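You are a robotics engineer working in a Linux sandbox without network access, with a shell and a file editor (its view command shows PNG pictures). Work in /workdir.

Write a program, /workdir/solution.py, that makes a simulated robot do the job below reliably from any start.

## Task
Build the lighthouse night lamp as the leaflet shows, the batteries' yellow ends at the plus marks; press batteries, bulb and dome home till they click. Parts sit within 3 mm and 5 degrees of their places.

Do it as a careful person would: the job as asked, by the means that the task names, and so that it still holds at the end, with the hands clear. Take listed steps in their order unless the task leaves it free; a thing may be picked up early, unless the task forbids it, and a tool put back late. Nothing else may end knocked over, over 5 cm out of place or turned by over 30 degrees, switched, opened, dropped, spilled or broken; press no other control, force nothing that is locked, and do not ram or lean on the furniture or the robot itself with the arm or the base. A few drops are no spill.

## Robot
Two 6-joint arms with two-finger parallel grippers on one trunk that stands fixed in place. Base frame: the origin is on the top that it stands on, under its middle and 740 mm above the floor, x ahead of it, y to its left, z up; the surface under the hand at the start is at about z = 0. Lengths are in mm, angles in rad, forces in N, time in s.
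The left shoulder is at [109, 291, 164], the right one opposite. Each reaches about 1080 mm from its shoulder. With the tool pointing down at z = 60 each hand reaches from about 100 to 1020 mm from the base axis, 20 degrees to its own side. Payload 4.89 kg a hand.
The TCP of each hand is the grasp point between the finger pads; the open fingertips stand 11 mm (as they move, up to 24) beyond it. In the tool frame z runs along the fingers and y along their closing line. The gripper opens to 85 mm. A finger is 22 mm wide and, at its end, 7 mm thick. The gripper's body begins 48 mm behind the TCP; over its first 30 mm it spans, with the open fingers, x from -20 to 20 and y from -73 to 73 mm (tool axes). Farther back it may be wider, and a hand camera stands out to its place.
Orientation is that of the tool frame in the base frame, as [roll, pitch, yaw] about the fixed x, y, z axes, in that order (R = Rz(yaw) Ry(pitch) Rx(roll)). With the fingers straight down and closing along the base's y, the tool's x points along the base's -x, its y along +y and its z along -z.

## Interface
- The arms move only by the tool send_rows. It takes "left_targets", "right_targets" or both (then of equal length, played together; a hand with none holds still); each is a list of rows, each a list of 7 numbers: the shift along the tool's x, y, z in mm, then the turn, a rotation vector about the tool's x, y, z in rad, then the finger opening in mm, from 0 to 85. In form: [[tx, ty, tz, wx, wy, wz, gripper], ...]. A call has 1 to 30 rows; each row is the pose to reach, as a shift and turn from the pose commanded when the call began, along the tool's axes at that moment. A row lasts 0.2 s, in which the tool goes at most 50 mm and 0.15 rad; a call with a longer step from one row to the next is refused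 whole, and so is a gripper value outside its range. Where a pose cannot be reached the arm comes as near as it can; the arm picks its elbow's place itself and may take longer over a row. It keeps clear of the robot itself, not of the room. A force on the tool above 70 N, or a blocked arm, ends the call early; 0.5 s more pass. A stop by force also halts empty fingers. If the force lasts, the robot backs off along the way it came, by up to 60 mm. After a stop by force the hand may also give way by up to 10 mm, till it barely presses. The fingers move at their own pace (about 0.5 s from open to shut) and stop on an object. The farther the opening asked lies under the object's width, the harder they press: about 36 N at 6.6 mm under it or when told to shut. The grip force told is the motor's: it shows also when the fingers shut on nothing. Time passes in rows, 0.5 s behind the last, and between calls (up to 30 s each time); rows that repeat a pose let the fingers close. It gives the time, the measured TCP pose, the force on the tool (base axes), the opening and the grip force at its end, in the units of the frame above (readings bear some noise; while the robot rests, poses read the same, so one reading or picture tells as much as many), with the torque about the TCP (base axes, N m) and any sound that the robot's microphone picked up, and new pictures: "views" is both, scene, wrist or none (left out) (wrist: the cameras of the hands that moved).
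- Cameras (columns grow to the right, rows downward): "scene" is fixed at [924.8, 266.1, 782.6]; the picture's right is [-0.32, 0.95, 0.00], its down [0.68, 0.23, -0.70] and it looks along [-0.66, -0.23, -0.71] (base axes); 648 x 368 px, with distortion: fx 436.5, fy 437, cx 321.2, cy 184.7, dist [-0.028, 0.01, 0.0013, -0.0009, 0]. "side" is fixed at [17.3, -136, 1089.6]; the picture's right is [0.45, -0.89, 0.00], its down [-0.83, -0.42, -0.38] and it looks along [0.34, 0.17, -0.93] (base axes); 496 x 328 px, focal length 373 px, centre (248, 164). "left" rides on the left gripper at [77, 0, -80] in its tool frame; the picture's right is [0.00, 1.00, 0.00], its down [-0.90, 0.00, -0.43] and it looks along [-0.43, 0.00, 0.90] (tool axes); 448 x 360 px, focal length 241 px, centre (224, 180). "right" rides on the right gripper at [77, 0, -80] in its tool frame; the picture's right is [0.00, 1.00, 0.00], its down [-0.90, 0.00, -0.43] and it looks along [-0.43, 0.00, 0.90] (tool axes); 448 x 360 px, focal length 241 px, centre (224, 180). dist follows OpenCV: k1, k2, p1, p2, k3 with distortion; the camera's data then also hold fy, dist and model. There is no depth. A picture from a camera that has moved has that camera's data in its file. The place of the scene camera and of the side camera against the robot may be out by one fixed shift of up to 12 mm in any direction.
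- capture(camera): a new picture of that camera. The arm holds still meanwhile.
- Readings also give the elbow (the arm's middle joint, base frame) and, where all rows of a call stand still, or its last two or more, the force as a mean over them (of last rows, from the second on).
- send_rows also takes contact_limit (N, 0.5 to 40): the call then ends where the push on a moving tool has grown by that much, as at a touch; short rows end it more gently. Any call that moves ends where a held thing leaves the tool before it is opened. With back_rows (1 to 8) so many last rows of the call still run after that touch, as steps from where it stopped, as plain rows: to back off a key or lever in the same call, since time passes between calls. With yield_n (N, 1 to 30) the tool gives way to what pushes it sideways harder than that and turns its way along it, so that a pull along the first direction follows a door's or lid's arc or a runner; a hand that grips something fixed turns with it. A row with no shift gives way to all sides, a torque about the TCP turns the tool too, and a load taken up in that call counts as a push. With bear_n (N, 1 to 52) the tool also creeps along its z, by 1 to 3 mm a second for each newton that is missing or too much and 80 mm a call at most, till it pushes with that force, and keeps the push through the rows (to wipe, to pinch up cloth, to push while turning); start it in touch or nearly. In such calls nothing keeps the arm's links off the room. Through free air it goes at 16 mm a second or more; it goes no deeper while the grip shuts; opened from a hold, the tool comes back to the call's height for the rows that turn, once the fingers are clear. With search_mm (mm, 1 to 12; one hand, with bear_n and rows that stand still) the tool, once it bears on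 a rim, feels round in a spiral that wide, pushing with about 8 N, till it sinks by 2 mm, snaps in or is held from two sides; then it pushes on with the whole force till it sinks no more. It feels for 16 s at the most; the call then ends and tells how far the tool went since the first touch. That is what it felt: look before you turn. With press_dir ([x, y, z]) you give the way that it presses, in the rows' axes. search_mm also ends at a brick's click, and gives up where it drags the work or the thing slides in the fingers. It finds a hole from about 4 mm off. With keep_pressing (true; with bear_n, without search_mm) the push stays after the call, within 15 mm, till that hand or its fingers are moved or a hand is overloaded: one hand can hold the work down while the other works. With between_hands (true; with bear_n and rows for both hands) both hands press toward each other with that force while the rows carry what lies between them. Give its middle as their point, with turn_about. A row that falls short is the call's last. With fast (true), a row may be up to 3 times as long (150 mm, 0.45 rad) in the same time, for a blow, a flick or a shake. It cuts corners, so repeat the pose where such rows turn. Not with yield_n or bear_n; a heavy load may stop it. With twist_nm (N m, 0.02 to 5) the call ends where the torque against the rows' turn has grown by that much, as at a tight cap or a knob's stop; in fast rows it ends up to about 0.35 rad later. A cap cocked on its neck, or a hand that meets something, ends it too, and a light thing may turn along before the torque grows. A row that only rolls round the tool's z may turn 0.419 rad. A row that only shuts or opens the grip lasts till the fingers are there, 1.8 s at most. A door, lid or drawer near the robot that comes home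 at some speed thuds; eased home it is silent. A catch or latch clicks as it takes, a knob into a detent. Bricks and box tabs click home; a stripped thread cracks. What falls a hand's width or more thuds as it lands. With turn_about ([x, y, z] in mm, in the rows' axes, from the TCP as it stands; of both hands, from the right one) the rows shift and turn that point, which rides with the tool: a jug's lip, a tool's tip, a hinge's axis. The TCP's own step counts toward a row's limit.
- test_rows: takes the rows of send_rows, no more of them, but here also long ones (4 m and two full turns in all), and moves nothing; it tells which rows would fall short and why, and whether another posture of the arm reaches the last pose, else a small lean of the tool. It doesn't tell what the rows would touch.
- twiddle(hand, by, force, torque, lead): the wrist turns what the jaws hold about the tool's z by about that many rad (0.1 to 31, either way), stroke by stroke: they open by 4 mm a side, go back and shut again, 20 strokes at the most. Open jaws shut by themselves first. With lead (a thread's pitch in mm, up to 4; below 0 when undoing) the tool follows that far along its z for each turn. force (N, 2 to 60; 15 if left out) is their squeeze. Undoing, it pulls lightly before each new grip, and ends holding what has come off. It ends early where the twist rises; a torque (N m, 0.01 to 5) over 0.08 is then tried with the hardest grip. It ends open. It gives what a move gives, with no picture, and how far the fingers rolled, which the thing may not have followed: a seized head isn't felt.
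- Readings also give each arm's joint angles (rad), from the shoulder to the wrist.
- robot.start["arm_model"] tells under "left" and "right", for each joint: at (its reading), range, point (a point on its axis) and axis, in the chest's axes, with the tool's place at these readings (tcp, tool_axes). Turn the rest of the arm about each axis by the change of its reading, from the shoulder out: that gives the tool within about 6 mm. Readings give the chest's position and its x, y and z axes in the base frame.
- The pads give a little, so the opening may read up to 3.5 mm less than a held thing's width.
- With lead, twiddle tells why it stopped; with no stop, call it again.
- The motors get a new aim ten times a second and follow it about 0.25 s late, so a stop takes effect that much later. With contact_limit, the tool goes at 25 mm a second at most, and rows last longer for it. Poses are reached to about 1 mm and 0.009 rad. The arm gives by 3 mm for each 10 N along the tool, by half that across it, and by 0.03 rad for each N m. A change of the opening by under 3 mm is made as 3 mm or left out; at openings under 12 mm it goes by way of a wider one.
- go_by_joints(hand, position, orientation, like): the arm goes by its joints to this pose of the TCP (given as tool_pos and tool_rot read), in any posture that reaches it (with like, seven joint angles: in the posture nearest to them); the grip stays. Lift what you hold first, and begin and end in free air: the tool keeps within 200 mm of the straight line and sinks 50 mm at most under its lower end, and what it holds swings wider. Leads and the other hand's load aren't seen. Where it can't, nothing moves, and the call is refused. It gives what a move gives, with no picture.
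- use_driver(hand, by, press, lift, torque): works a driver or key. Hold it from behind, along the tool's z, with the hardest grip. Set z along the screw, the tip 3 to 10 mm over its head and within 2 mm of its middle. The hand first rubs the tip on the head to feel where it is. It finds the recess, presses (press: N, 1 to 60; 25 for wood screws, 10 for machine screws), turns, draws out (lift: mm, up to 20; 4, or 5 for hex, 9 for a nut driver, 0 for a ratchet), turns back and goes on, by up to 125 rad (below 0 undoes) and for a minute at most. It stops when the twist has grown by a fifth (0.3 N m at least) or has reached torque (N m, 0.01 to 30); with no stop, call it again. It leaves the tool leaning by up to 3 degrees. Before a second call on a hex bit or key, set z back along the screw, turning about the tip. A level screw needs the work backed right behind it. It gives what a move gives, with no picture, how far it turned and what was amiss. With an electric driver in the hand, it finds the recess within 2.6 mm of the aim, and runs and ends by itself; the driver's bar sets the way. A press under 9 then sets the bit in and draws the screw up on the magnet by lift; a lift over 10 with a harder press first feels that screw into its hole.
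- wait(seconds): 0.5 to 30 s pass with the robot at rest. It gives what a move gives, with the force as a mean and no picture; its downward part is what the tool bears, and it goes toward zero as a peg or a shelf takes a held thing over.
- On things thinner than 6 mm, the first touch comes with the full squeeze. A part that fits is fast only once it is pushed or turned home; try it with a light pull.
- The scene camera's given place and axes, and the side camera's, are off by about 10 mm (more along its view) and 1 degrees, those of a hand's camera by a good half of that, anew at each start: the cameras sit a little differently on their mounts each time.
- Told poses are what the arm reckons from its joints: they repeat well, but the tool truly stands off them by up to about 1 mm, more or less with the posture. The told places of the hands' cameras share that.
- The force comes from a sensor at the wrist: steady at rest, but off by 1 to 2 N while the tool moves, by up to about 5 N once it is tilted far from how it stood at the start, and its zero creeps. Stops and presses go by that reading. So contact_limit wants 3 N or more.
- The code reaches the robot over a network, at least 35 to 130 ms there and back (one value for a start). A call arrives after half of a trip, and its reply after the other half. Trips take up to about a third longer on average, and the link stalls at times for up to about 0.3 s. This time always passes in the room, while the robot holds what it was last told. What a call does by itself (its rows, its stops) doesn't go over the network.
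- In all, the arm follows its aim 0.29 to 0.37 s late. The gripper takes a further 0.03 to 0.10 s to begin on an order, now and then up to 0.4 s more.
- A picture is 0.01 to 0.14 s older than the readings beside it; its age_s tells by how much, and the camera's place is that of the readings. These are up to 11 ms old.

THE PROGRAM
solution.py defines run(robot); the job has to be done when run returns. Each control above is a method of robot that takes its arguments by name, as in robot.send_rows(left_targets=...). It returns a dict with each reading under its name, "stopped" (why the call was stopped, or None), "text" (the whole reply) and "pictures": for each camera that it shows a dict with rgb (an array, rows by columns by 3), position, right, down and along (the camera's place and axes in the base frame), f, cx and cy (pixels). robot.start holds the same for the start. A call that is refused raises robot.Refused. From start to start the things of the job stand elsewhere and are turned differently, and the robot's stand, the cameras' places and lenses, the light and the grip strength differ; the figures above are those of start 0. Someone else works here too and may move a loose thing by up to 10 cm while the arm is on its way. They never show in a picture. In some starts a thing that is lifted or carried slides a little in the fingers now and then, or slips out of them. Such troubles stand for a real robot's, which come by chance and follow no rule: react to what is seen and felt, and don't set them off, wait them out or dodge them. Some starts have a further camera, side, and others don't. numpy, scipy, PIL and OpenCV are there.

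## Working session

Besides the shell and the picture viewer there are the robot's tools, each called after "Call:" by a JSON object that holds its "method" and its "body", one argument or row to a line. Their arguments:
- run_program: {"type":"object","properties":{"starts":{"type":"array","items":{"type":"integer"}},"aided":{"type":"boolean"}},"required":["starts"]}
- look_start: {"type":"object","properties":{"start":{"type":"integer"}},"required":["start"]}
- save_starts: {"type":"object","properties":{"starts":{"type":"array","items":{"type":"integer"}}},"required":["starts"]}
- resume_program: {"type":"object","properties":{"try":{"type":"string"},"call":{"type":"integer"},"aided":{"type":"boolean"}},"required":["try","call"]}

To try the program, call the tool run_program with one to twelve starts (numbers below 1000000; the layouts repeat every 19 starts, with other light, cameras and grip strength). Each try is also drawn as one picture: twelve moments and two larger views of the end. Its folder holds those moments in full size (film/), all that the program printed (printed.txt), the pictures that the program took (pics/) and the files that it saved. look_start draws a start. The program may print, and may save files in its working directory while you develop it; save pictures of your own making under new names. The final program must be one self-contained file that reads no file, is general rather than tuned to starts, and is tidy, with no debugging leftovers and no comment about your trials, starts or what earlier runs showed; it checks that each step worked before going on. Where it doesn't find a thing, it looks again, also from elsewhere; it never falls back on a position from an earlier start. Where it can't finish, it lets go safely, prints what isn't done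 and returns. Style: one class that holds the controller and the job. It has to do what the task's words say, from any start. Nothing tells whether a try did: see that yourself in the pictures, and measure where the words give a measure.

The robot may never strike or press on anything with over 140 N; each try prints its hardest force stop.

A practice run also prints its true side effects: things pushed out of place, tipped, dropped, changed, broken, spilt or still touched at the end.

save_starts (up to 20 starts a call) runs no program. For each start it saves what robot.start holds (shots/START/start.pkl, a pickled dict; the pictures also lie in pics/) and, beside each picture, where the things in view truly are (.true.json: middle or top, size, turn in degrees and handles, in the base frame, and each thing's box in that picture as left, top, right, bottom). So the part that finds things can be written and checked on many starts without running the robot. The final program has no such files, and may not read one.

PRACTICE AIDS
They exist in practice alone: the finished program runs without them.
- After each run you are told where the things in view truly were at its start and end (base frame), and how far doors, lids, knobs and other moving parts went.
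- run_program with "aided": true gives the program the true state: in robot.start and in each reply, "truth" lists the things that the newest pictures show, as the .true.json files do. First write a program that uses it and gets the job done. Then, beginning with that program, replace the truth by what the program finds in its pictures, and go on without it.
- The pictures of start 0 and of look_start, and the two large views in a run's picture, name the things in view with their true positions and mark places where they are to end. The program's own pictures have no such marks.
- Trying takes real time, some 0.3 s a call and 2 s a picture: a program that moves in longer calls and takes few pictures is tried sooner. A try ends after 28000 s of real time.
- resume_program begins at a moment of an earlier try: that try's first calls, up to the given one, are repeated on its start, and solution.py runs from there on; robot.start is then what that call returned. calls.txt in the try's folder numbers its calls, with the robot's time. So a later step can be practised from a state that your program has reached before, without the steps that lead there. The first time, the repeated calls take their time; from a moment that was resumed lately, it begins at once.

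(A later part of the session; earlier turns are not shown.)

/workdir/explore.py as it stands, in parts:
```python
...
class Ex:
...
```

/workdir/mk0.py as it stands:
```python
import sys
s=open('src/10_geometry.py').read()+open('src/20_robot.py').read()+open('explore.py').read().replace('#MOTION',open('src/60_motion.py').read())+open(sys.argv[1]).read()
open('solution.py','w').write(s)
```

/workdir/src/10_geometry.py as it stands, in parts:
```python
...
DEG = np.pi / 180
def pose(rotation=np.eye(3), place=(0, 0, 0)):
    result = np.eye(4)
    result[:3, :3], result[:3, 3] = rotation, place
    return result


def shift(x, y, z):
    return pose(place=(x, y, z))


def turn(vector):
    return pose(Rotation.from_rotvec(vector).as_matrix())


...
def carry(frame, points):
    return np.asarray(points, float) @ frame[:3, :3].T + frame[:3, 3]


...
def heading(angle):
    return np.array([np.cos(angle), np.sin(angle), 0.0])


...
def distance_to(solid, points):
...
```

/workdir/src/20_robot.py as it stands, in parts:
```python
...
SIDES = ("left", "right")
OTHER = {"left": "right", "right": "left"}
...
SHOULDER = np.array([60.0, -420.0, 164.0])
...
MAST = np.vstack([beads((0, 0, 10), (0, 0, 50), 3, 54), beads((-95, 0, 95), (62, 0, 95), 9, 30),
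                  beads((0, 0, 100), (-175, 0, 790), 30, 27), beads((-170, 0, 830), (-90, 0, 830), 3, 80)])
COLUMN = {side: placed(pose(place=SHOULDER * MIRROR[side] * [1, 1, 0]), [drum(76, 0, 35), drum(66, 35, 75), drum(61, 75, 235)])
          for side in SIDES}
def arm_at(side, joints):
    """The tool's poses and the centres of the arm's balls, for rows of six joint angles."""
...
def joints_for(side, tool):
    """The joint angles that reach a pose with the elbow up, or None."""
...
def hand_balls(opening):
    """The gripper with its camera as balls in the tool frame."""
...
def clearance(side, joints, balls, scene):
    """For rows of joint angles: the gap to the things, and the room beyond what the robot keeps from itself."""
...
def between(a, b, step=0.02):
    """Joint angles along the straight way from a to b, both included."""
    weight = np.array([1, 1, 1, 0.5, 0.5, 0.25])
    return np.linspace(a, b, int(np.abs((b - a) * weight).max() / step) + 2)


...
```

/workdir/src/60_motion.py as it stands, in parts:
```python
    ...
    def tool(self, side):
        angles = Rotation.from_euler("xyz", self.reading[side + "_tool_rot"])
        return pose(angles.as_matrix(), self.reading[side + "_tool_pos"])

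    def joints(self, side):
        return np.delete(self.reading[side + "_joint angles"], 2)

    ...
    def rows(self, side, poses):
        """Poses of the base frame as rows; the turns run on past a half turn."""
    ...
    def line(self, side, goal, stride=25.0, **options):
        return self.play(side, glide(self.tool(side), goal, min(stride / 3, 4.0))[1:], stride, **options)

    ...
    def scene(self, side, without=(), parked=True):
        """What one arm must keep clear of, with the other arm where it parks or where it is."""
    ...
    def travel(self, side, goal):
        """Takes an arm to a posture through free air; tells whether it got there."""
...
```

Call:
{"method": "run_program", "body": {
  "starts": [1,3,4,5,6,7,10,12,16,18],
  "aided": true
}}

```text
start 1: the program ran to its end; ended at 206 s after 112 calls; force stops 0; side effects: none; picture: runs/010_start1/film.png
truly, at the start (base frame, mm): keeper house middle [431.0, -190.0, 29.0], turned 44.0 degrees; house roof middle [400.0, -364.0, 32.0], turned -95.0 degrees; widest tower ring middle [415.0, 215.0, 27.0], turned -90.0 degrees; second widest tower ring middle [422.0, 393.0, 27.0], turned -160.0 degrees; second narrowest tower ring middle [487.0, 294.0, 24.0], turned -77.0 degrees; narrowest tower ring middle [320.0, 210.0, 27.0], turned -90.0 degrees; lantern gallery middle [295.0, -365.0, 20.0], turned 93.0 degrees; lantern tube middle [235.0, 310.0, 25.0], turned -90.0 degrees; poplar tree middle [167.0, 247.0, 12.0], turned -91.0 degrees; poplar tree middle [138.0, 131.0, 28.0], turned -165.0 degrees; lamp battery middle [156.0, -103.0, 7.0], turned -43.0 degrees; lamp battery middle [151.0, -157.0, 7.0], turned -21.0 degrees; lantern bulb middle [230.0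, 405.0, 16.0], turned 68.0 degrees; lantern dome middle [181.0, -358.0, 20.0], turned -52.0 degrees; lighthouse leaflet middle [597.0, 33.0, 133.0], turned -91.0 degrees; lighthouse island base middle [335.0, 20.0, 26.0], turned -90.0 degrees
truly, at the end (base frame, mm): keeper house middle [431.0, -190.0, 29.0], turned 44.0 degrees; house roof middle [400.0, -364.0, 32.0], turned -95.0 degrees; widest tower ring middle [415.0, 215.0, 27.0], turned -90.0 degrees; second widest tower ring middle [422.0, 393.0, 27.0], turned -160.0 degrees; second narrowest tower ring middle [487.0, 294.0, 24.0], turned -77.0 degrees; narrowest tower ring middle [320.0, 210.0, 27.0], turned -90.0 degrees; lantern gallery middle [295.0, -365.0, 20.0], turned 93.0 degrees; lantern tube middle [235.0, 310.0, 25.0], turned -90.0 degrees; poplar tree middle [167.0, 247.0, 12.0], turned -91.0 degrees; poplar tree middle [138.0, 131.0, 28.0], turned -165.0 degrees; lamp battery middle [156.0, -103.0, 7.0], turned -43.0 degrees; lamp battery middle [151.0, -157.0, 7.0], turned -21.0 degrees; lantern bulb middle [230.0, 405.0, 16.0], turned 68.0 degrees; lantern dome middle [181.0, -358.0, 20.0], turned -52.0 degrees; lighthouse island base middle [335.0, 20.0, 26.0], turned -90.0 degrees; lighthouse kit board middle [335.0, 20.0, 10.0], turned -90.0 degrees
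42 206 184 5

start 3: the program ran to its end; ended at 209 s after 114 calls; force stops 0; side effects: none; picture: runs/010_start3/film.png
truly, at the start (base frame, mm): keeper house middle [395.0, -230.0, 29.0], turned -90.0 degrees; house roof middle [417.0, -374.0, 32.0], turned -67.0 degrees; widest tower ring middle [455.0, 174.0, 27.0], turned 101.0 degrees; second widest tower ring middle [432.0, 349.0, 27.0], turned 124.0 degrees; second narrowest tower ring middle [415.0, 260.0, 27.0], turned -90.0 degrees; narrowest tower ring middle [320.0, 160.0, 27.0], turned -90.0 degrees; lantern gallery middle [305.0, -355.0, 20.0], turned -90.0 degrees; lantern tube middle [235.0, 260.0, 25.0], turned -90.0 degrees; poplar tree middle [132.0, 194.0, 28.0], turned -134.0 degrees; poplar tree middle [208.0, -36.0, 37.0], turned -104.0 degrees; lamp battery middle [174.0, -286.0, 12.0], turned -7.0 degrees; lamp battery middle [169.0, -227.0, 7.0], turned -160.0 degrees; lantern bulb middle [158.0, 317.0, 7.0], turned 134.0 degrees; lantern dome middle [196.0, -435.0, 20.0], turned -14.0 degrees; lighthouse leaflet middle [600.0, -30.0, 133.0], turned -90.0 degrees; lighthouse island base middle [335.0, -30.0, 26.0], turned -90.0 degrees
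truly, at the end (base frame, mm): keeper house middle [395.0, -230.0, 29.0], turned -90.0 degrees; house roof middle [417.0, -374.0, 32.0], turned -67.0 degrees; widest tower ring middle [455.0, 174.0, 27.0], turned 101.0 degrees; second widest tower ring middle [432.0, 349.0, 27.0], turned 124.0 degrees; second narrowest tower ring middle [415.0, 260.0, 27.0], turned -90.0 degrees; narrowest tower ring middle [320.0, 160.0, 27.0], turned -90.0 degrees; lantern gallery middle [305.0, -355.0, 20.0], turned -90.0 degrees; lantern tube middle [235.0, 260.0, 25.0], turned -90.0 degrees; poplar tree middle [132.0, 194.0, 28.0], turned -134.0 degrees; poplar tree middle [208.0, -36.0, 37.0], turned -104.0 degrees; lamp battery middle [174.0, -286.0, 12.0], turned -7.0 degrees; lamp battery middle [169.0, -227.0, 7.0], turned -160.0 degrees; lantern dome middle [196.0, -435.0, 20.0], turned -14.0 degrees; lighthouse island base middle [335.0, -30.0, 26.0], turned -90.0 degrees; lighthouse kit board middle [335.0, -30.0, 10.0], turned -90.0 degrees; lighthouse leaflet middle [600.0, -30.0, 133.0], turned -90.0 degrees
SHORT left left hand would fall short: row 27 (row 27: the arm would meet the robot's body; short by 6.0 mm and 0.0 rad; no clear posture reaches the last pose from here; it does with the tool turned by [0.0, 0.262, -0.052] rad about the base axes) [1.18, 0.93, 0.95, 1.99, 1.3, -1.16]
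42 208 189 6

start 4: the program ran to its end; ended at 233 s after 122 calls; force stops 0; side effects: none; picture: runs/010_start4/film.png
truly, at the start (base frame, mm): keeper house middle [423.0, -274.0, 29.0], turned 133.0 degrees; house roof middle [395.0, -400.0, 32.0], turned -90.0 degrees; widest tower ring middle [440.0, 91.0, 27.0], turned -98.0 degrees; second widest tower ring middle [346.0, 324.0, 24.0], turned 80.0 degrees; second narrowest tower ring middle [439.0, 300.0, 27.0], turned -13.0 degrees; narrowest tower ring middle [320.0, 110.0, 27.0], turned -90.0 degrees; lantern gallery middle [485.0, -385.0, 17.0], turned -74.0 degrees; lantern tube middle [121.0, 187.0, 16.0], turned 66.0 degrees; poplar tree middle [203.0, -85.0, 37.0], turned 68.0 degrees; poplar tree middle [163.0, 79.0, 28.0], turned 76.0 degrees; lamp battery middle [205.0, -334.0, 16.0], turned -4.0 degrees; lamp battery middle [161.0, -246.0, 7.0], turned -122.0 degrees; lantern bulb middle [201.0, 322.0, 7.0], turned 47.0 degrees; lantern dome middle [198.0, -466.0, 25.0], turned -169.0 degrees; lighthouse leaflet middle [600.0, -80.0, 133.0], turned -90.0 degrees; lighthouse island base middle [335.0, -80.0, 26.0], turned -90.0 degrees
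truly, at the end (base frame, mm): keeper house middle [423.0, -274.0, 29.0], turned 133.0 degrees; house roof middle [395.0, -400.0, 32.0], turned -90.0 degrees; widest tower ring middle [440.0, 91.0, 27.0], turned -98.0 degrees; second widest tower ring middle [346.0, 324.0, 24.0], turned 80.0 degrees; second narrowest tower ring middle [439.0, 300.0, 27.0], turned -13.0 degrees; narrowest tower ring middle [320.0, 110.0, 27.0], turned -90.0 degrees; lantern gallery middle [485.0, -385.0, 17.0], turned -74.0 degrees; lantern tube middle [121.0, 187.0, 16.0], turned 66.0 degrees; poplar tree middle [203.0, -85.0, 37.0], turned 68.0 degrees; poplar tree middle [163.0, 79.0, 28.0], turned 76.0 degrees; lamp battery middle [205.0, -334.0, 16.0], turned -4.0 degrees; lamp battery middle [161.0, -246.0, 7.0], turned -122.0 degrees; lantern bulb middle [201.0, 322.0, 7.0], turned 47.0 degrees; lantern dome middle [198.0, -466.0, 25.0], turned -169.0 degrees; lighthouse island base middle [335.0, -80.0, 26.0], turned -90.0 degrees; lighthouse kit board middle [335.0, -80.0, 10.0], turned -90.0 degrees
SHORT left left hand would fall short: row 28 (row 28: the arm would meet the robot's body; short by 8.0 mm and 0.017 rad; no clear posture reaches the last pose from here; it does with the tool turned by [-0.07, 0.244, -0.035] rad about the base axes) [1.2, 0.97, 0.87, 1.98, 1.4, 2.26]
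42 233 212 6

start 5: the program ran to its end; ended at 212 s after 115 calls; force stops 0; side effects: none; picture: runs/010_start5/film.png
truly, at the start (base frame, mm): keeper house middle [452.0, -170.0, 29.0], turned 80.0 degrees; house roof middle [471.0, -337.0, 32.0], turned 101.0 degrees; widest tower ring middle [398.0, 192.0, 27.0], turned -4.0 degrees; second widest tower ring middle [320.0, 305.0, 27.0], turned -90.0 degrees; second narrowest tower ring middle [473.0, 346.0, 27.0], turned -72.0 degrees; narrowest tower ring middle [320.0, 210.0, 27.0], turned -90.0 degrees; lantern gallery middle [319.0, -380.0, 17.0], turned -81.0 degrees; lantern tube middle [204.0, 424.0, 21.0], turned 86.0 degrees; poplar tree middle [186.0, 258.0, 28.0], turned -3.0 degrees; poplar tree middle [277.0, 418.0, 28.0], turned -155.0 degrees; lamp battery middle [230.0, -175.0, 20.0], turned -90.0 degrees; lamp battery middle [172.0, -120.0, 7.0], turned 84.0 degrees; lantern dome middle [153.0, -255.0, 16.0], turned -24.0 degrees; lighthouse leaflet middle [600.0, 20.0, 133.0], turned -90.0 degrees; lighthouse island base middle [335.0, 20.0, 26.0], turned -90.0 degrees; lighthouse kit board middle [335.0, 20.0, 10.0], turned -90.0 degrees
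truly, at the end (base frame, mm): keeper house middle [452.0, -170.0, 29.0], turned 80.0 degrees; house roof middle [471.0, -337.0, 32.0], turned 101.0 degrees; widest tower ring middle [398.0, 192.0, 27.0], turned -4.0 degrees; second widest tower ring middle [320.0, 305.0, 27.0], turned -90.0 degrees; second narrowest tower ring middle [473.0, 346.0, 27.0], turned -72.0 degrees; narrowest tower ring middle [320.0, 210.0, 27.0], turned -90.0 degrees; lantern gallery middle [319.0, -380.0, 17.0], turned -81.0 degrees; lantern tube middle [204.0, 424.0, 21.0], turned 86.0 degrees; poplar tree middle [186.0, 258.0, 28.0], turned -3.0 degrees; poplar tree middle [277.0, 418.0, 28.0], turned -155.0 degrees; lamp battery middle [230.0, -175.0, 20.0], turned -90.0 degrees; lamp battery middle [172.0, -120.0, 7.0], turned 84.0 degrees; lantern bulb middle [150.0, 291.0, 7.0], turned -173.0 degrees; lantern dome middle [153.0, -255.0, 16.0], turned -24.0 degrees; lighthouse island base middle [335.0, 20.0, 26.0], turned -90.0 degrees; lighthouse kit board middle [335.0, 20.0, 10.0], turned -90.0 degrees
SHORT right right hand would fall short: row 27 (row 27: the arm would meet the robot's body; short by 5.0 mm and 0.0 rad; no clear posture reaches the last pose from here; it does with the tool turned by [-0.122, 0.209, 0.07] rad about the base axes) [1.18, 0.88, 1.07, 2.12, 1.34, -0.9]
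42 212 184 5

start 6: the program ran to its end; ended at 204 s after 125 calls; force stops 0; side effects: none; picture: runs/010_start6/film.png
truly, at the start (base frame, mm): keeper house middle [408.0, -260.0, 29.0], turned -179.0 degrees; house roof middle [487.0, -356.0, 30.0], turned -151.0 degrees; widest tower ring middle [415.0, 115.0, 27.0], turned -90.0 degrees; second widest tower ring middle [374.0, 186.0, 27.0], turned -87.0 degrees; second narrowest tower ring middle [474.0, 203.0, 27.0], turned 127.0 degrees; narrowest tower ring middle [320.0, 110.0, 27.0], turned -90.0 degrees; lantern gallery middle [305.0, -405.0, 20.0], turned -90.0 degrees; lantern tube middle [90.0, 282.0, 16.0], turned -42.0 degrees; poplar tree middle [109.0, -194.0, 28.0], turned 134.0 degrees; poplar tree middle [102.0, 54.0, 28.0], turned -59.0 degrees; lamp battery middle [197.0, -86.0, 16.0], turned -7.0 degrees; lamp battery middle [152.0, -304.0, 7.0], turned 167.0 degrees; lantern bulb middle [219.0, 319.0, 11.0], turned 89.0 degrees; lantern dome middle [181.0, -462.0, 20.0], turned 95.0 degrees; lighthouse leaflet middle [600.0, -80.0, 133.0], turned -90.0 degrees; lighthouse island base middle [335.0, -80.0, 26.0], turned -90.0 degrees
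truly, at the end (base frame, mm): keeper house middle [408.0, -260.0, 29.0], turned -179.0 degrees; house roof middle [487.0, -356.0, 30.0], turned -151.0 degrees; widest tower ring middle [415.0, 115.0, 27.0], turned -90.0 degrees; second widest tower ring middle [374.0, 186.0, 27.0], turned -87.0 degrees; second narrowest tower ring middle [474.0, 203.0, 27.0], turned 127.0 degrees; narrowest tower ring middle [320.0, 110.0, 27.0], turned -90.0 degrees; lantern gallery middle [305.0, -405.0, 20.0], turned -90.0 degrees; lantern tube middle [90.0, 282.0, 16.0], turned -42.0 degrees; poplar tree middle [109.0, -194.0, 28.0], turned 134.0 degrees; poplar tree middle [102.0, 54.0, 28.0], turned -59.0 degrees; lamp battery middle [197.0, -86.0, 16.0], turned -7.0 degrees; lamp battery middle [152.0, -304.0, 7.0], turned 167.0 degrees; lantern bulb middle [219.0, 319.0, 11.0], turned 89.0 degrees; lantern dome middle [181.0, -462.0, 20.0], turned 95.0 degrees; lighthouse kit board middle [335.0, -80.0, 10.0], turned -90.0 degrees; lighthouse island base middle [335.0, -80.0, 26.0], turned -90.0 degrees
SHORT left left hand would fall short: row 27 (row 27: the arm would meet the robot's body; short by 10.0 mm and 0.052 rad; no clear posture reaches the last pose from here) [1.2, 0.99, 0.83, 1.91, 1.37, 2.0]
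SHORT left left hand would fall short: row 27 (row 27: the arm would meet the robot's body; short by 9.0 mm and 0.0 rad; no clear posture reaches the last pose from here) [1.2, 1.05, 0.7, 1.8, 1.28, -1.41]
SHORT left left hand would fall short: row 27 (row 27: the arm would meet the robot's body; short by 6.0 mm and 0.0 rad; no clear posture reaches the last pose from here) [1.2, 1.13, 0.54, 1.63, 1.28, -1.68]
SHORT left left hand would fall short: row 27 (row 27: the arm would meet the robot's body; short by 12.0 mm and 0.0 rad; no clear posture reaches the last pose from here) [1.14, 0.94, 1.01, 2.14, 1.11, -1.17]
SHORT left left hand would fall short: row 28 (row 28: the arm would meet the robot's body; short by 5.0 mm and 0.279 rad; no clear posture reaches the last pose from here) [1.13, 1.02, 0.83, 1.89, 1.07, -1.47]
noview ('lantern dome', 0)
SHORT left left hand would fall short: row 3, 4, 5, 6, 7, 8, 9, 10, 11, 12, 13, 14, 15, 16, 17, 18, 19, 20, 21, 22, 23, 24, 25, 26, 27, 28 (row 3: the arm would meet the robot's body; short by 0.0 mm and 0.052 rad; another posture of the arm reaches the last pose) [1.2, 0.61, 1.62, 2.47, 1.4, -0.61]
SHORT left left hand would fall short: row 3, 4, 5, 6, 7, 8, 9, 10, 11, 12, 13, 14, 15, 16, 17, 18, 19, 20, 21, 22, 23, 24, 25, 26, 27, 28 (row 3: the arm would meet the robot's body; short by 1.0 mm and 0.087 rad; another posture of the arm reaches the last pose) [1.18, 0.62, 1.59, 2.39, 1.34, -0.9]
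SHORT left left hand would fall short: row 3, 4, 5, 6, 7, 8, 9, 10, 11, 12, 13, 14, 15, 16, 17, 18, 19, 20, 21, 22, 23, 24, 25, 26, 27, 28 (row 3: the arm would meet the robot's body; short by 1.0 mm and 0.105 rad; another posture of the arm reaches the last pose) [1.16, 0.63, 1.54, 2.28, 1.3, -1.18]
SHORT left left hand would fall short: row 3, 4, 5, 6, 7, 8, 9, 10, 11, 12, 13, 14, 15, 16, 17, 18, 19, 20, 21, 22, 23, 24, 25, 26, 27, 28 (row 3: the arm would meet the robot's body; short by 1.0 mm and 0.14 rad; another posture of the arm reaches the last pose) [1.16, 0.66, 1.47, 2.16, 1.28, -1.46]
noview ('lamp battery', 1)
40 204 192 6

start 7: the program ran to its end; ended at 213 s after 114 calls; force stops 0; side effects: none; picture: runs/010_start7/film.png
truly, at the start (base frame, mm): keeper house middle [438.0, -277.0, 29.0], turned 87.0 degrees; house roof middle [399.0, -441.0, 32.0], turned -156.0 degrees; widest tower ring middle [414.0, 139.0, 27.0], turned 14.0 degrees; second widest tower ring middle [320.0, 205.0, 27.0], turned -90.0 degrees; second narrowest tower ring middle [434.0, 296.0, 27.0], turned 101.0 degrees; narrowest tower ring middle [320.0, 110.0, 27.0], turned -90.0 degrees; lantern gallery middle [305.0, -405.0, 20.0], turned -90.0 degrees; lantern tube middle [83.0, 280.0, 16.0], turned 157.0 degrees; poplar tree middle [142.0, -196.0, 28.0], turned 72.0 degrees; poplar tree middle [146.0, -81.0, 28.0], turned -66.0 degrees; lamp battery middle [230.0, -275.0, 20.0], turned -90.0 degrees; lamp battery middle [177.0, -294.0, 7.0], turned -96.0 degrees; lantern bulb middle [180.0, 217.0, 7.0], turned -148.0 degrees; lantern dome middle [211.0, -484.0, 20.0], turned -121.0 degrees; lighthouse leaflet middle [596.0, -81.0,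 133.0], turned -89.0 degrees; lighthouse island base middle [335.0, -80.0, 26.0], turned -90.0 degrees
truly, at the end (base frame, mm): keeper house middle [438.0, -277.0, 29.0], turned 87.0 degrees; house roof middle [399.0, -441.0, 32.0], turned -156.0 degrees; widest tower ring middle [414.0, 139.0, 27.0], turned 14.0 degrees; second widest tower ring middle [320.0, 205.0, 27.0], turned -90.0 degrees; second narrowest tower ring middle [434.0, 296.0, 27.0], turned 101.0 degrees; narrowest tower ring middle [320.0, 110.0, 27.0], turned -90.0 degrees; lantern gallery middle [305.0, -405.0, 20.0], turned -90.0 degrees; lantern tube middle [83.0, 280.0, 16.0], turned 157.0 degrees; poplar tree middle [142.0, -196.0, 28.0], turned 72.0 degrees; poplar tree middle [146.0, -81.0, 28.0], turned -66.0 degrees; lamp battery middle [230.0, -275.0, 20.0], turned -90.0 degrees; lamp battery middle [177.0, -294.0, 7.0], turned -96.0 degrees; lantern bulb middle [180.0, 217.0, 7.0], turned -148.0 degrees; lantern dome middle [211.0, -484.0, 20.0], turned -121.0 degrees; lighthouse island base middle [335.0, -80.0, 26.0], turned -90.0 degrees; lighthouse kit board middle [335.0, -80.0, 10.0], turned -90.0 degrees
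SHORT right right hand would fall short: row 4, 5, 6, 7, 8, 9, 10, 11, 12, 13, 14, 15, 16, 17, 18, 19, 20, 21, 22, 23, 24, 25, 26, 27, 28 (row 4: the arm would meet the robot's body; short by 7.0 mm and 0.052 rad; another posture of the arm reaches the last pose) [0.91, 0.84, 1.05, 1.89, 1.56, 1.95]
SHORT right right hand would fall short: row 4, 5, 6, 7, 8, 9, 10, 11, 12, 13, 14, 15, 16, 17, 18, 19, 20, 21, 22, 23, 24, 25, 26, 27, 28 (row 4: the arm would meet the robot's body; short by 8.0 mm and 0.052 rad; another posture of the arm reaches the last pose) [0.9, 0.85, 1.03, 1.88, 1.56, 1.69]
42 213 195 5

start 10: the program ran to its end; ended at 213 s after 121 calls; force stops 0; side effects: none; picture: runs/010_start10/film.png
truly, at the start (base frame, mm): keeper house middle [420.0, -267.0, 29.0], turned -86.0 degrees; house roof middle [442.0, -445.0, 32.0], turned 7.0 degrees; widest tower ring middle [426.0, 113.0, 27.0], turned -53.0 degrees; second widest tower ring middle [320.0, 205.0, 27.0], turned -90.0 degrees; second narrowest tower ring middle [417.0, 249.0, 27.0], turned -177.0 degrees; narrowest tower ring middle [320.0, 110.0, 27.0], turned -90.0 degrees; lantern gallery middle [305.0, -405.0, 20.0], turned -90.0 degrees; lantern tube middle [84.0, 185.0, 16.0], turned 45.0 degrees; poplar tree middle [62.0, 127.0, 28.0], turned 2.0 degrees; poplar tree middle [270.0, 328.0, 13.0], turned 144.0 degrees; lamp battery middle [134.0, -282.0, 7.0], turned -98.0 degrees; lamp battery middle [161.0, 3.0, 7.0], turned 143.0 degrees; lantern bulb middle [141.0, 214.0, 7.0], turned -130.0 degrees; lantern dome middle [202.0, -468.0, 25.0], turned 9.0 degrees; lighthouse leaflet middle [596.0, -98.0, 133.0], turned -90.0 degrees; lighthouse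 island base middle [335.0, -80.0, 26.0], turned -90.0 degrees
truly, at the end (base frame, mm): keeper house middle [420.0, -267.0, 29.0], turned -86.0 degrees; house roof middle [442.0, -445.0, 32.0], turned 7.0 degrees; widest tower ring middle [426.0, 113.0, 27.0], turned -53.0 degrees; second widest tower ring middle [320.0, 205.0, 27.0], turned -90.0 degrees; second narrowest tower ring middle [417.0, 249.0, 27.0], turned -177.0 degrees; narrowest tower ring middle [320.0, 110.0, 27.0], turned -90.0 degrees; lantern gallery middle [305.0, -405.0, 20.0], turned -90.0 degrees; lantern tube middle [84.0, 185.0, 16.0], turned 45.0 degrees; poplar tree middle [62.0, 127.0, 28.0], turned 2.0 degrees; poplar tree middle [270.0, 328.0, 13.0], turned 144.0 degrees; lamp battery middle [134.0, -282.0, 7.0], turned -98.0 degrees; lamp battery middle [161.0, 3.0, 7.0], turned 143.0 degrees; lantern bulb middle [141.0, 214.0, 7.0], turned -130.0 degrees; lantern dome middle [202.0, -468.0, 25.0], turned 9.0 degrees; lighthouse kit board middle [335.0, -80.0, 10.0], turned -90.0 degrees; lighthouse island base middle [335.0, -80.0, 26.0], turned -90.0 degrees
42 213 196 6

start 12: the program ran to its end; ended at 199 s after 109 calls; force stops 0; side effects: none; picture: runs/010_start12/film.png
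truly, at the start (base frame, mm): keeper house middle [411.0, -197.0, 29.0], turned -8.0 degrees; house roof middle [414.0, -350.0, 32.0], turned -118.0 degrees; widest tower ring middle [429.0, 222.0, 27.0], turned 16.0 degrees; second widest tower ring middle [342.0, 423.0, 24.0], turned -49.0 degrees; second narrowest tower ring middle [395.0, 322.0, 27.0], turned -42.0 degrees; narrowest tower ring middle [320.0, 210.0, 27.0], turned -90.0 degrees; lantern gallery middle [305.0, -305.0, 20.0], turned -90.0 degrees; lantern tube middle [203.0, 423.0, 21.0], turned 49.0 degrees; poplar tree middle [235.0, 190.0, 37.0], turned -90.0 degrees; poplar tree middle [158.0, 154.0, 28.0], turned 157.0 degrees; lamp battery middle [158.0, 34.0, 7.0], turned 139.0 degrees; lamp battery middle [147.0, -164.0, 7.0], turned 68.0 degrees; lantern bulb middle [163.0, 281.0, 7.0], turned -5.0 degrees; lantern dome middle [134.0, -296.0, 16.0], turned 32.0 degrees; lighthouse leaflet middle [591.0, -3.0, 133.0], turned -90.0 degrees; lighthouse island base middle [335.0, 20.0, 26.0], turned -90.0 degrees
truly, at the end (base frame, mm): keeper house middle [411.0, -197.0, 29.0], turned -8.0 degrees; house roof middle [414.0, -350.0, 32.0], turned -118.0 degrees; widest tower ring middle [429.0, 222.0, 27.0], turned 16.0 degrees; second widest tower ring middle [342.0, 423.0, 24.0], turned -49.0 degrees; second narrowest tower ring middle [395.0, 322.0, 27.0], turned -42.0 degrees; narrowest tower ring middle [320.0, 210.0, 27.0], turned -90.0 degrees; lantern gallery middle [305.0, -305.0, 20.0], turned -90.0 degrees; lantern tube middle [203.0, 423.0, 21.0], turned 49.0 degrees; poplar tree middle [235.0, 190.0, 37.0], turned -90.0 degrees; poplar tree middle [158.0, 154.0, 28.0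], turned 157.0 degrees; lamp battery middle [158.0, 34.0, 7.0], turned 139.0 degrees; lamp battery middle [147.0, -164.0, 7.0], turned 68.0 degrees; lantern bulb middle [163.0, 281.0, 7.0], turned -5.0 degrees; lantern dome middle [134.0, -296.0, 16.0], turned 32.0 degrees; toy fish middle [179.0, 505.0, -278.0], turned -90.0 degrees; order tray middle [215.0, 505.0, -284.0], turned -90.0 degrees
SHORT right right hand would fall short: row 24, 25, 26, 27, 28 (row 24: the arm would meet the robot's body; short by 4.0 mm and 0.087 rad; no clear posture reaches the last pose from here; it does with the tool turned by [-0.227, 0.105, 0.087] rad about the base axes) [1.15, 0.8, 1.35, 2.54, 1.26, -0.62]
SHORT right right hand would fall short: row 11, 12, 13, 14, 15, 16, 17, 18, 19, 20, 21, 22, 23, 24, 25, 26, 27, 28 (row 11: the arm would meet the robot's body; short by 1.0 mm and 0.087 rad; another posture of the arm reaches the last pose) [1.2, 1.16, 0.42, 1.47, 1.48, 0.67]
SHORT right right hand would fall short: row 10, 11, 12, 13, 14, 15, 16, 17, 18, 19, 20, 21, 22, 23, 24, 25, 26, 27, 28 (row 10: the arm would meet the robot's body; short by 1.0 mm and 0.07 rad; another posture of the arm reaches the last pose) [1.19, 1.1, 0.55, 1.57, 1.45, 0.93]
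SHORT right right hand would fall short: row 9, 10, 11, 12, 13, 14, 15, 16, 17, 18, 19, 20, 21, 22, 23, 24, 25, 26, 27, 28 (row 9: the arm would meet the robot's body; short by 0.0 mm and 0.052 rad; another posture of the arm reaches the last pose) [1.18, 1.05, 0.67, 1.66, 1.44, 1.18]
noview ('lantern tube', 0)
41 199 180 5

start 16: the program ran to its end; ended at 210 s after 129 calls; force stops 0; side effects: none; picture: runs/010_start16/film.png
truly, at the start (base frame, mm): keeper house middle [419.0, -188.0, 29.0], turned 10.0 degrees; house roof middle [446.0, -275.0, 32.0], turned 176.0 degrees; widest tower ring middle [405.0, 202.0, 27.0], turned -163.0 degrees; second widest tower ring middle [433.0, 386.0, 27.0], turned -115.0 degrees; second narrowest tower ring middle [401.0, 283.0, 27.0], turned -22.0 degrees; narrowest tower ring middle [320.0, 210.0, 27.0], turned -90.0 degrees; lantern gallery middle [305.0, -305.0, 20.0], turned -90.0 degrees; lantern tube middle [117.0, 283.0, 16.0], turned -92.0 degrees; poplar tree middle [82.0, 180.0, 28.0], turned 105.0 degrees; poplar tree middle [153.0, 307.0, 12.0], turned 145.0 degrees; lamp battery middle [172.0, -110.0, 7.0], turned 102.0 degrees; lamp battery middle [164.0, -209.0, 7.0], turned 165.0 degrees; lantern bulb middle [186.0, 401.0, 9.0], turned -151.0 degrees; lantern dome middle [120.0, -300.0, 16.0], turned 52.0 degrees; lighthouse leaflet middle [592.0, 24.0, 133.0], turned -89.0 degrees; lighthouse island base middle [335.0, 20.0, 26.0], turned -90.0 degrees
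truly, at the end (base frame, mm): keeper house middle [419.0, -188.0, 29.0], turned 10.0 degrees; house roof middle [446.0, -275.0, 32.0], turned 176.0 degrees; widest tower ring middle [405.0, 202.0, 27.0], turned -163.0 degrees; second widest tower ring middle [433.0, 386.0, 27.0], turned -115.0 degrees; second narrowest tower ring middle [401.0, 283.0, 27.0], turned -22.0 degrees; narrowest tower ring middle [320.0, 210.0, 27.0], turned -90.0 degrees; lantern gallery middle [305.0, -305.0, 20.0], turned -90.0 degrees; lantern tube middle [117.0, 283.0, 16.0], turned -92.0 degrees; poplar tree middle [82.0, 180.0, 28.0], turned 105.0 degrees; poplar tree middle [153.0, 307.0, 12.0], turned 145.0 degrees; lamp battery middle [172.0, -110.0, 7.0], turned 102.0 degrees; lamp battery middle [164.0, -209.0, 7.0], turned 165.0 degrees; lantern bulb middle [186.0, 401.0, 9.0], turned -151.0 degrees; lantern dome middle [120.0, -300.0, 16.0], turned 52.0 degrees; lighthouse kit board middle [335.0, 20.0, 10.0], turned -90.0 degrees; lighthouse island base middle [335.0, 20.0, 26.0], turned -90.0 degrees
, 3, 4, 5, 6, 7, 8, 9, 10, 11, 12, 13, 14, 15, 16, 17, 18, 19, 20, 21, 22, 23, 24, 25, 26, 27, 28 (row 2: the arm would meet the robot's body; short by 15.0 mm and 0.035 rad; another posture of the arm reaches the last pose) [1.0, 1.1, 0.56, 1.66, 1.58, -2.41]
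SHORT right right hand would fall short: row 2, 3, 4, 5, 6, 7, 8, 9, 10, 11, 12, 13, 14, 15, 16, 17, 18, 19, 20, 21, 22, 23, 24, 25, 26, 27, 28 (row 2: the arm would meet the robot's body; short by 15.0 mm and 0.052 rad; another posture of the arm reaches the last pose) [1.0, 1.11, 0.53, 1.65, 1.58, -2.14]
SHORT right right hand would fall short: row 1, 2, 3, 4, 5, 6, 7, 8, 9, 10, 11, 12, 13, 14, 15, 16, 17, 18, 19, 20, 21, 22, 23, 24, 25, 26, 27, 28 (row 1: the arm would meet the robot's body; short by 4.0 mm and 0.017 rad; another posture of the arm reaches the last pose) [1.0, 1.13, 0.5, 1.63, 1.58, -1.88]
noview ('second widest tower ring', 0)
SHORT right right hand would fall short: row 2, 3, 4, 5, 6, 7, 8, 9, 10, 11, 12, 13, 14, 15, 16, 17, 18, 19, 20, 21, 22, 23, 24, 25, 26, 27, 28 (row 2: the arm would meet the robot's body; short by 14.0 mm and 0.105 rad; another posture of the arm reaches the last pose) [0.92, 0.96, 0.9, 2.04, 1.34, -0.89]
SHORT right right hand would fall short: row 2, 3, 4, 5, 6, 7, 8, 9, 10, 11, 12, 13, 14, 15, 16, 17, 18, 19, 20, 21, 22, 23, 24, 25, 26, 27, 28 (row 2: the arm would meet the robot's body; short by 13.0 mm and 0.105 rad; another posture of the arm reaches the last pose) [0.94, 0.94, 0.95, 2.13, 1.4, -0.61]
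SHORT right right hand would fall short: row 2, 3, 4, 5, 6, 7, 8, 9, 10, 11, 12, 13, 14, 15, 16, 17, 18, 19, 20, 21, 22, 23, 24, 25, 26, 27, 28 (row 2: the arm would meet the robot's body; short by 13.0 mm and 0.087 rad; another posture of the arm reaches the last pose) [0.91, 1.0, 0.81, 1.91, 1.3, -1.17]
SHORT right right hand would fall short: row 2, 3, 4, 5, 6, 7, 8, 9, 10, 11, 12, 13, 14, 15, 16, 17, 18, 19, 20, 21, 22, 23, 24, 25, 26, 27, 28 (row 2: the arm would meet the robot's body; short by 14.0 mm and 0.122 rad; another posture of the arm reaches the last pose) [0.96, 0.93, 0.99, 2.18, 1.47, -0.34]
noview ('second widest tower ring', 0)
SHORT right right hand would fall short: row 26, 27, 28 (row 26: the arm would meet the robot's body; short by 1.0 mm and 0.052 rad; no clear posture reaches the last pose from here; it does with the tool turned by [0.436, 0.244, -0.14] rad about the base axes) [1.2, 1.11, 0.55, 1.43, 1.39, -2.49]
38 210 202 7

start 18: the program ran to its end; ended at 226 s after 124 calls; force stops 0; side effects: none; picture: runs/010_start18/film.png
truly, at the start (base frame, mm): keeper house middle [395.0, -280.0, 29.0], turned -90.0 degrees; house roof middle [418.0, -477.0, 31.0], turned -16.0 degrees; widest tower ring middle [453.0, 110.0, 27.0], turned -107.0 degrees; second widest tower ring middle [320.0, 205.0, 27.0], turned -90.0 degrees; second narrowest tower ring middle [434.0, 271.0, 27.0], turned -93.0 degrees; narrowest tower ring middle [320.0, 110.0, 27.0], turned -90.0 degrees; lantern gallery middle [481.0, -382.0, 18.0], turned 87.0 degrees; lantern tube middle [98.0, 228.0, 16.0], turned -163.0 degrees; poplar tree middle [101.0, 84.0, 28.0], turned 171.0 degrees; poplar tree middle [137.0, 162.0, 12.0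], turned -86.0 degrees; lamp battery middle [167.0, -252.0, 7.0], turned 150.0 degrees; lamp battery middle [149.0, -312.0, 7.0], turned -29.0 degrees; lantern bulb middle [178.0, 316.0, 7.0], turned -45.0 degrees; lantern dome middle [227.0, -380.0, 25.0], turned -90.0 degrees; lighthouse leaflet middle [600.0, -80.0, 133.0], turned -90.0 degrees; lighthouse island base middle [335.0, -80.0, 26.0], turned -90.0 degrees
truly, at the end (base frame, mm): keeper house middle [395.0, -280.0, 29.0], turned -90.0 degrees; house roof middle [390.0, -548.0, 23.0], turned -24.0 degrees; widest tower ring middle [453.0, 110.0, 27.0], turned -107.0 degrees; second widest tower ring middle [320.0, 205.0, 27.0], turned -90.0 degrees; second narrowest tower ring middle [434.0, 271.0, 27.0], turned -93.0 degrees; narrowest tower ring middle [320.0, 110.0, 27.0], turned -90.0 degrees; lantern gallery middle [481.0, -382.0, 18.0], turned 87.0 degrees; lantern tube middle [98.0, 228.0, 16.0], turned -163.0 degrees; poplar tree middle [101.0, 84.0, 28.0], turned 171.0 degrees; poplar tree middle [137.0, 162.0, 12.0], turned -86.0 degrees; lamp battery middle [167.0, -252.0, 7.0], turned 150.0 degrees; lamp battery middle [149.0, -312.0, 7.0], turned -29.0 degrees; lantern bulb middle [178.0, 316.0, 7.0], turned -45.0 degrees; lantern dome middle [227.0, -380.0, 25.0], turned -90.0 degrees; lighthouse kit board middle [335.0, -80.0, 10.0], turned -90.0 degrees; lighthouse island base middle [335.0, -80.0, 26.0], turned -90.0 degrees
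SHORT left left hand would fall short: row 28 (row 28: the arm would meet the robot's body; short by 22.0 mm and 0.017 rad; no clear posture reaches the last pose from here; it does with the tool turned by [-0.506, 0.14, 0.0] rad about the base axes) [1.25, 0.72, 1.32, 2.04, 1.57, 0.99]
PLAY fell short ut of reach, approached as far as the arm can: row 7 (row 7: the arm would meet the robot's body; short by 7.0 mm and 0.017 rad)
right joints allow a turn about the tool's z of: [1.222, -2.967]
chest position: [-0.1, -0.0, 164.1]
chest axes: [[1.0, 0.0001, 0.0], [-0.0001, 1.0, 0.0], [0.0, 0.0, 1.0]]
SHORT right right hand would fall short: row 7, 8, 9, 10, 11, 12, 13, 14, 15, 16, 17, 18, 19, 20, 21, 22, 23, 24, 25, 26, 27, 28 (row 7: the arm would meet the robot's body; short by 2.0 mm and 0.052 rad; no clear posture reaches the last pose from here; it does with the  [1.24, 0.76, 1.25, 2.0, 1.57, -0.33]
SHORT right right hand would fall short: row 5, 6, 7, 8, 9, 10, 11, 12, 13, 14, 15, 16, 17, 18, 19, 20, 21, 22, 23, 24, 25, 26, 27, 28 (row 5: the arm would meet the robot's body; short by 1.0 mm and 0.052 rad; another posture of the arm reaches the last pose) [1.24, 0.76, 1.25, 2.01, 1.57, -0.59]
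42 226 203 6
```

```bash
cd /workdir; cat > gaps.py <<'E'
import numpy as np, solution as S
from scipy.spatial.distance import cdist
NM=['sh','up','elb','fore','w1','w2','w3','hand']
def balls(side,q,op=85):
    T,a=S.arm_at(side,q); h=S.hand_balls(op)
    return np.vstack([a[0],S.carry(T[0],h[:,:3])]),np.r_[S.ARM_RADII,h[:,3]],np.r_[S.LINK_OF,np.full(len(h),7)]
def gaps(side,q,qo=S.PARKED):
    p,r,l=balls(side,q); po,ro,lo=balls(S.OTHER[side],qo); G={}
    D=cdist(p,p)-r-r[:,None]; Do=cdist(p,po)-ro-r[:,None]; Dm=cdist(p,S.MAST[:,:3])-S.MAST[:,3]-r[:,None]
    for i in range(8):
        for j in range(i+3,8):
            if i<=3: G[NM[i]+'-'+NM[j]]=D[l==i][:,l==j].min()
        for j in range(8): G[NM[i]+'-o'+NM[j]]=Do[l==i][:,lo==j].min()
        for n,sl in (('foot',slice(0,3)),('plate',slice(3,12)),('mast',slice(12,42)),('head',slice(42,45))): G[NM[i]+'-'+n]=Dm[l==i][:,sl].min()
        G[NM[i]+'-ocol']=min((S.distance_to(s,p[l==i])-r[l==i]).min() for s in S.COLUMN[S.OTHER[side]])
        if i>=3: G[NM[i]+'-col']=min((S.distance_to(s,p[l==i])-r[l==i]).min() for s in S.COLUMN[side])
    return G
E
cat > tmp.py <<'E'
from gaps import *
import pickle,re,glob
for d in sorted(glob.glob('runs/010_*')):
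    sh=pickle.load(open(d+'/shorts.pkl','rb')); ls=[l for l in open(d+'/printed.txt') if l.startswith('SHORT')]
    for (side,marks,qo),l in zip(sh,ls):
        k=int(re.search(r'row (\d+)',l).group(1))-1
        G=gaps(side,marks[k],qo); print(d[-7:],side,k,np.round(marks[k],2),[(n,round(v)) for n,v in sorted(G.items(),key=lambda x:x[1])[:4]])
E
python3 tmp.py
```

```text
start12 right 23 [ 1.15  0.83  1.26  2.42  1.28 -0.78] [('hand-ocol', 29), ('hand-osh', 67), ('elb-mast', 67), ('fore-w3', 72)]
start12 right 10 [ 1.2   1.06  0.64  1.64  1.41 -0.78] [('hand-ocol', 24), ('elb-mast', 36), ('up-mast', 50), ('hand-osh', 58)]
start12 right 9 [ 1.19  1.03  0.69  1.68  1.4  -0.77] [('hand-ocol', 24), ('elb-mast', 40), ('up-mast', 53), ('hand-osh', 58)]
start12 right 8 [ 1.19  1.01  0.74  1.72  1.39 -0.78] [('hand-ocol', 24), ('elb-mast', 41), ('up-mast', 56), ('hand-osh', 58)]
start16 left 27 [ 1.2   0.69  1.35  1.93  1.3  -1.95] [('hand-ocol', 17), ('hand-osh', 46), ('w3-ocol', 55), ('fore-w3', 73)]
start16 left 27 [ 1.2   0.66  1.43  2.05  1.28 -1.69] [('hand-ocol', 29), ('hand-osh', 46), ('w3-ocol', 63), ('fore-w3', 72)]
start16 right 26 [1.28 0.64 1.45 2.08 1.56 1.28] [('hand-ocol', 25), ('hand-osh', 42), ('w3-ocol', 51), ('w3-osh', 67)]
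start16 right 10 [ 1.26  0.6   1.52  2.14  1.46 -2.31] [('hand-ocol', 20), ('hand-osh', 33), ('w3-ocol', 64), ('fore-w3', 75)]
start16 right 9 [ 1.27  0.59  1.54  2.18  1.48 -2.27] [('hand-ocol', 20), ('hand-osh', 33), ('w3-ocol', 64), ('fore-w3', 75)]
start16 right 7 [ 1.28  0.59  1.55  2.2   1.51 -2.31] [('hand-ocol', 20), ('hand-osh', 31), ('w3-ocol', 63), ('w3-osh', 75)]
start16 right 6 [ 1.29  0.59  1.55  2.21  1.53 -2.31] [('hand-ocol', 19), ('hand-osh', 30), ('w3-ocol', 62), ('w3-osh', 73)]
start16 right 23 [ 1.28  0.65  1.26  1.91  1.58 -1.86] [('hand-ocol', 16), ('w3-ocol', 37), ('hand-osh', 41), ('elb-mast', 71)]
start16 right 22 [ 1.31  0.61  1.57  2.34  1.66 -2.67] [('hand-ocol', 21), ('hand-osh', 31), ('w3-ocol', 57), ('w3-osh', 67)]
start16 right 2 [ 1.27  0.6   1.61  2.41  1.59 -2.73] [('hand-ocol', 27), ('hand-osh', 41), ('w3-ocol', 70), ('fore-w3', 76)]
start16 right 2 [ 1.28  0.6   1.62  2.42  1.59 -2.71] [('hand-ocol', 26), ('hand-osh', 41), ('w3-ocol', 70), ('fore-w3', 76)]
start16 right 2 [ 1.28  0.6   1.62  2.43  1.6  -2.67] [('hand-ocol', 25), ('hand-osh', 40), ('w3-ocol', 70), ('fore-w3', 76)]
start16 right 3 [ 1.27  0.6   1.6   2.39  1.57 -2.71] [('hand-ocol', 25), ('hand-osh', 40), ('w3-ocol', 69), ('fore-w3', 76)]
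start16 right 1 [ 1.27  0.63  1.55  2.38  1.62 -2.89] [('hand-ocol', 25), ('hand-osh', 41), ('w3-ocol', 63), ('fore-w3', 76)]
start16 right 1 [ 1.27  0.63  1.55  2.37  1.62 -2.87] [('hand-ocol', 23), ('hand-osh', 40), ('w3-ocol', 62), ('fore-w3', 76)]
start16 right 1 [ 1.27  0.63  1.55  2.37  1.62 -2.86] [('hand-ocol', 22), ('hand-osh', 39), ('w3-ocol', 62), ('fore-w3', 76)]
start16 right 0 [ 1.28  0.61  1.58  2.4   1.62 -2.87] [('hand-ocol', 27), ('hand-osh', 42), ('w3-ocol', 65), ('fore-w3', 76)]
start16 right 1 [ 1.26  0.62  1.57  2.4   1.6  -2.77] [('hand-ocol', 24), ('hand-osh', 41), ('w3-ocol', 67), ('fore-w3', 76)]
start16 right 1 [ 1.26  0.62  1.58  2.41  1.61 -2.75] [('hand-ocol', 24), ('hand-osh', 41), ('w3-ocol', 67), ('fore-w3', 76)]
start16 right 1 [ 1.26  0.62  1.57  2.39  1.6  -2.79] [('hand-ocol', 23), ('hand-osh', 41), ('w3-ocol', 66), ('fore-w3', 76)]
start16 right 1 [ 1.26  0.62  1.58  2.41  1.61 -2.73] [('hand-ocol', 23), ('hand-osh', 41), ('w3-ocol', 67), ('fore-w3', 76)]
start16 right 25 [ 1.2   1.09  0.59  1.48  1.39 -2.38] [('hand-ocol', 27), ('elb-mast', 33), ('up-mast', 45), ('hand-osh', 55)]
start18 left 27 [1.25 0.72 1.32 2.04 1.57 0.99] [('hand-ocol', 19), ('hand-osh', 41), ('w3-ocol', 43), ('elb-mast', 59)]
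start18 right 6 [ 1.23  0.76  1.25  2.01  1.57 -0.16] [('hand-ocol', 25), ('hand-osh', 45), ('w3-ocol', 53), ('elb-mast', 57)]
start18 right 4 [ 1.23  0.76  1.25  2.01  1.57 -0.18] [('hand-ocol', 26), ('hand-osh', 46), ('w3-ocol', 53), ('elb-mast', 57)]
_start3 left 26 [ 1.18  0.93  0.95  1.99  1.3  -1.16] [('hand-ocol', 30), ('elb-mast', 50), ('w3-ocol', 64), ('up-mast', 67)]
_start4 left 27 [1.2  0.97 0.87 1.98 1.4  2.26] [('hand-ocol', 24), ('elb-mast', 41), ('up-mast', 57), ('hand-osh', 60)]
_start5 right 26 [ 1.18  0.88  1.07  2.12  1.34 -0.9 ] [('hand-ocol', 28), ('elb-mast', 55), ('hand-osh', 63), ('w3-ocol', 66)]
_start6 left 26 [1.2  0.99 0.83 1.91 1.37 2.  ] [('hand-ocol', 26), ('elb-mast', 37), ('up-mast', 54), ('w3-ocol', 56)]
_start6 left 26 [ 1.2   1.05  0.7   1.8   1.28 -1.41] [('hand-ocol', 23), ('elb-mast', 35), ('up-mast', 49), ('w3-ocol', 56)]
_start6 left 26 [ 1.2   1.13  0.54  1.63  1.28 -1.68] [('hand-ocol', 29), ('elb-mast', 31), ('up-mast', 43), ('hand-osh', 61)]
_start6 left 26 [ 1.14  0.94  1.01  2.14  1.11 -1.17] [('hand-ocol', 22), ('elb-mast', 62), ('hand-osh', 66), ('fore-w3', 70)]
_start6 left 27 [ 1.13  1.02  0.83  1.89  1.07 -1.47] [('hand-ocol', 32), ('elb-mast', 62), ('fore-w3', 69), ('up-mast', 73)]
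_start6 left 2 [1.24 0.7  1.38 2.1  1.55 0.82] [('hand-ocol', 21), ('hand-osh', 47), ('w3-ocol', 54), ('elb-mast', 66)]
_start6 left 2 [1.24 0.7  1.38 2.09 1.55 0.78] [('hand-ocol', 20), ('hand-osh', 46), ('w3-ocol', 55), ('elb-mast', 66)]
_start6 left 2 [1.24 0.7  1.37 2.08 1.54 0.76] [('hand-ocol', 20), ('hand-osh', 46), ('w3-ocol', 55), ('elb-mast', 66)]
_start6 left 2 [1.23 0.7  1.36 2.07 1.54 0.72] [('hand-ocol', 19), ('hand-osh', 45), ('w3-ocol', 55), ('elb-mast', 66)]
_start7 right 3 [1.29 0.58 1.64 2.47 1.58 0.31] [('hand-ocol', 26), ('hand-osh', 37), ('w3-ocol', 67), ('fore-w3', 76)]
_start7 right 3 [1.29 0.59 1.63 2.47 1.58 0.28] [('hand-ocol', 26), ('hand-osh', 38), ('w3-ocol', 67), ('fore-w3', 76)]
```

```bash
cd /workdir && cat > t/e4.py <<'E'

def run(robot):
    import re
    e=Ex(robot); out=[]
    for s in SIDES:
        T=e.tool(s); T[2,3]=max(T[2,3],380); e.line(s,T,42)
    rng=np.random.default_rng(int(robot.start['left_tool_pos'][0]))
    down=turn(Y*np.pi)
    for side in ('left',):
      for col,home in ((SHOULDER,(300,-250,200)),(SHOULDER*[1,-1,1],(330,250,200)),(np.zeros(3),(300,0,200))):
        q=joints_for(side,shift(*home)@turn(Z*(0 if col[1]>0 else -.8))@down); print(e.travel(side,q))
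        n=0; q0=e.joints(side)
        while n<(230 if col[1] else 90):
            az=rng.uniform(-30,100)*DEG*(1 if col[1]<0 else -1) if col[1] else rng.uniform(-20,90)*DEG
            d=heading(az); tilt=rng.choice([0,10,20,30,45,60])*DEG; td=az+rng.normal()*.6
            R=turn(np.cross(Z,heading(td))*tilt)@turn(Z*rng.uniform(-np.pi,np.pi))@down
            z=rng.choice([22,22,30,50,90,150]); op=rng.choice([25.,50.,85.])
            far=230 if col[1]<=0 else 280
            P=[pose(R[:3,:3],col*[1,1,0]+d*r+Z*z) for r in np.linspace(far,far-160,25)]
            Q=[joints_for(side,p) for p in P]
            k=next((i for i,x in enumerate(Q) if x is None),25)
            if k<8: continue
            lead=np.linspace(q0,Q[0],6)[1:-1]
            if clearance(side,between(q0,Q[0]),hand_balls(85),e.scene(side))[:,1].min()<15 or abs(Q[0][5]-q0[5])>3: continue
            e.opening[side]=float(op)
            try: t=robot.test_rows(**e.rows(side,list(arm_at(side,lead)[0])+P[:k]))['text']
            except robot.Refused as x: print(x); n+=1; continue
            m=re.search(r'fall short: row (\d+)',t); n+=1
            out.append(dict(side=side,Q=Q[:k],op=op,first=int(m.group(1))-5 if m else None,text=t,col=col))
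        e.opening[side]=85.
    pickle.dump(out,open('probe.pkl','wb')); print(len(out))
E
python3 mk0.py t/e4.py && python3 -c "import solution"
```

```text
(no output)
```

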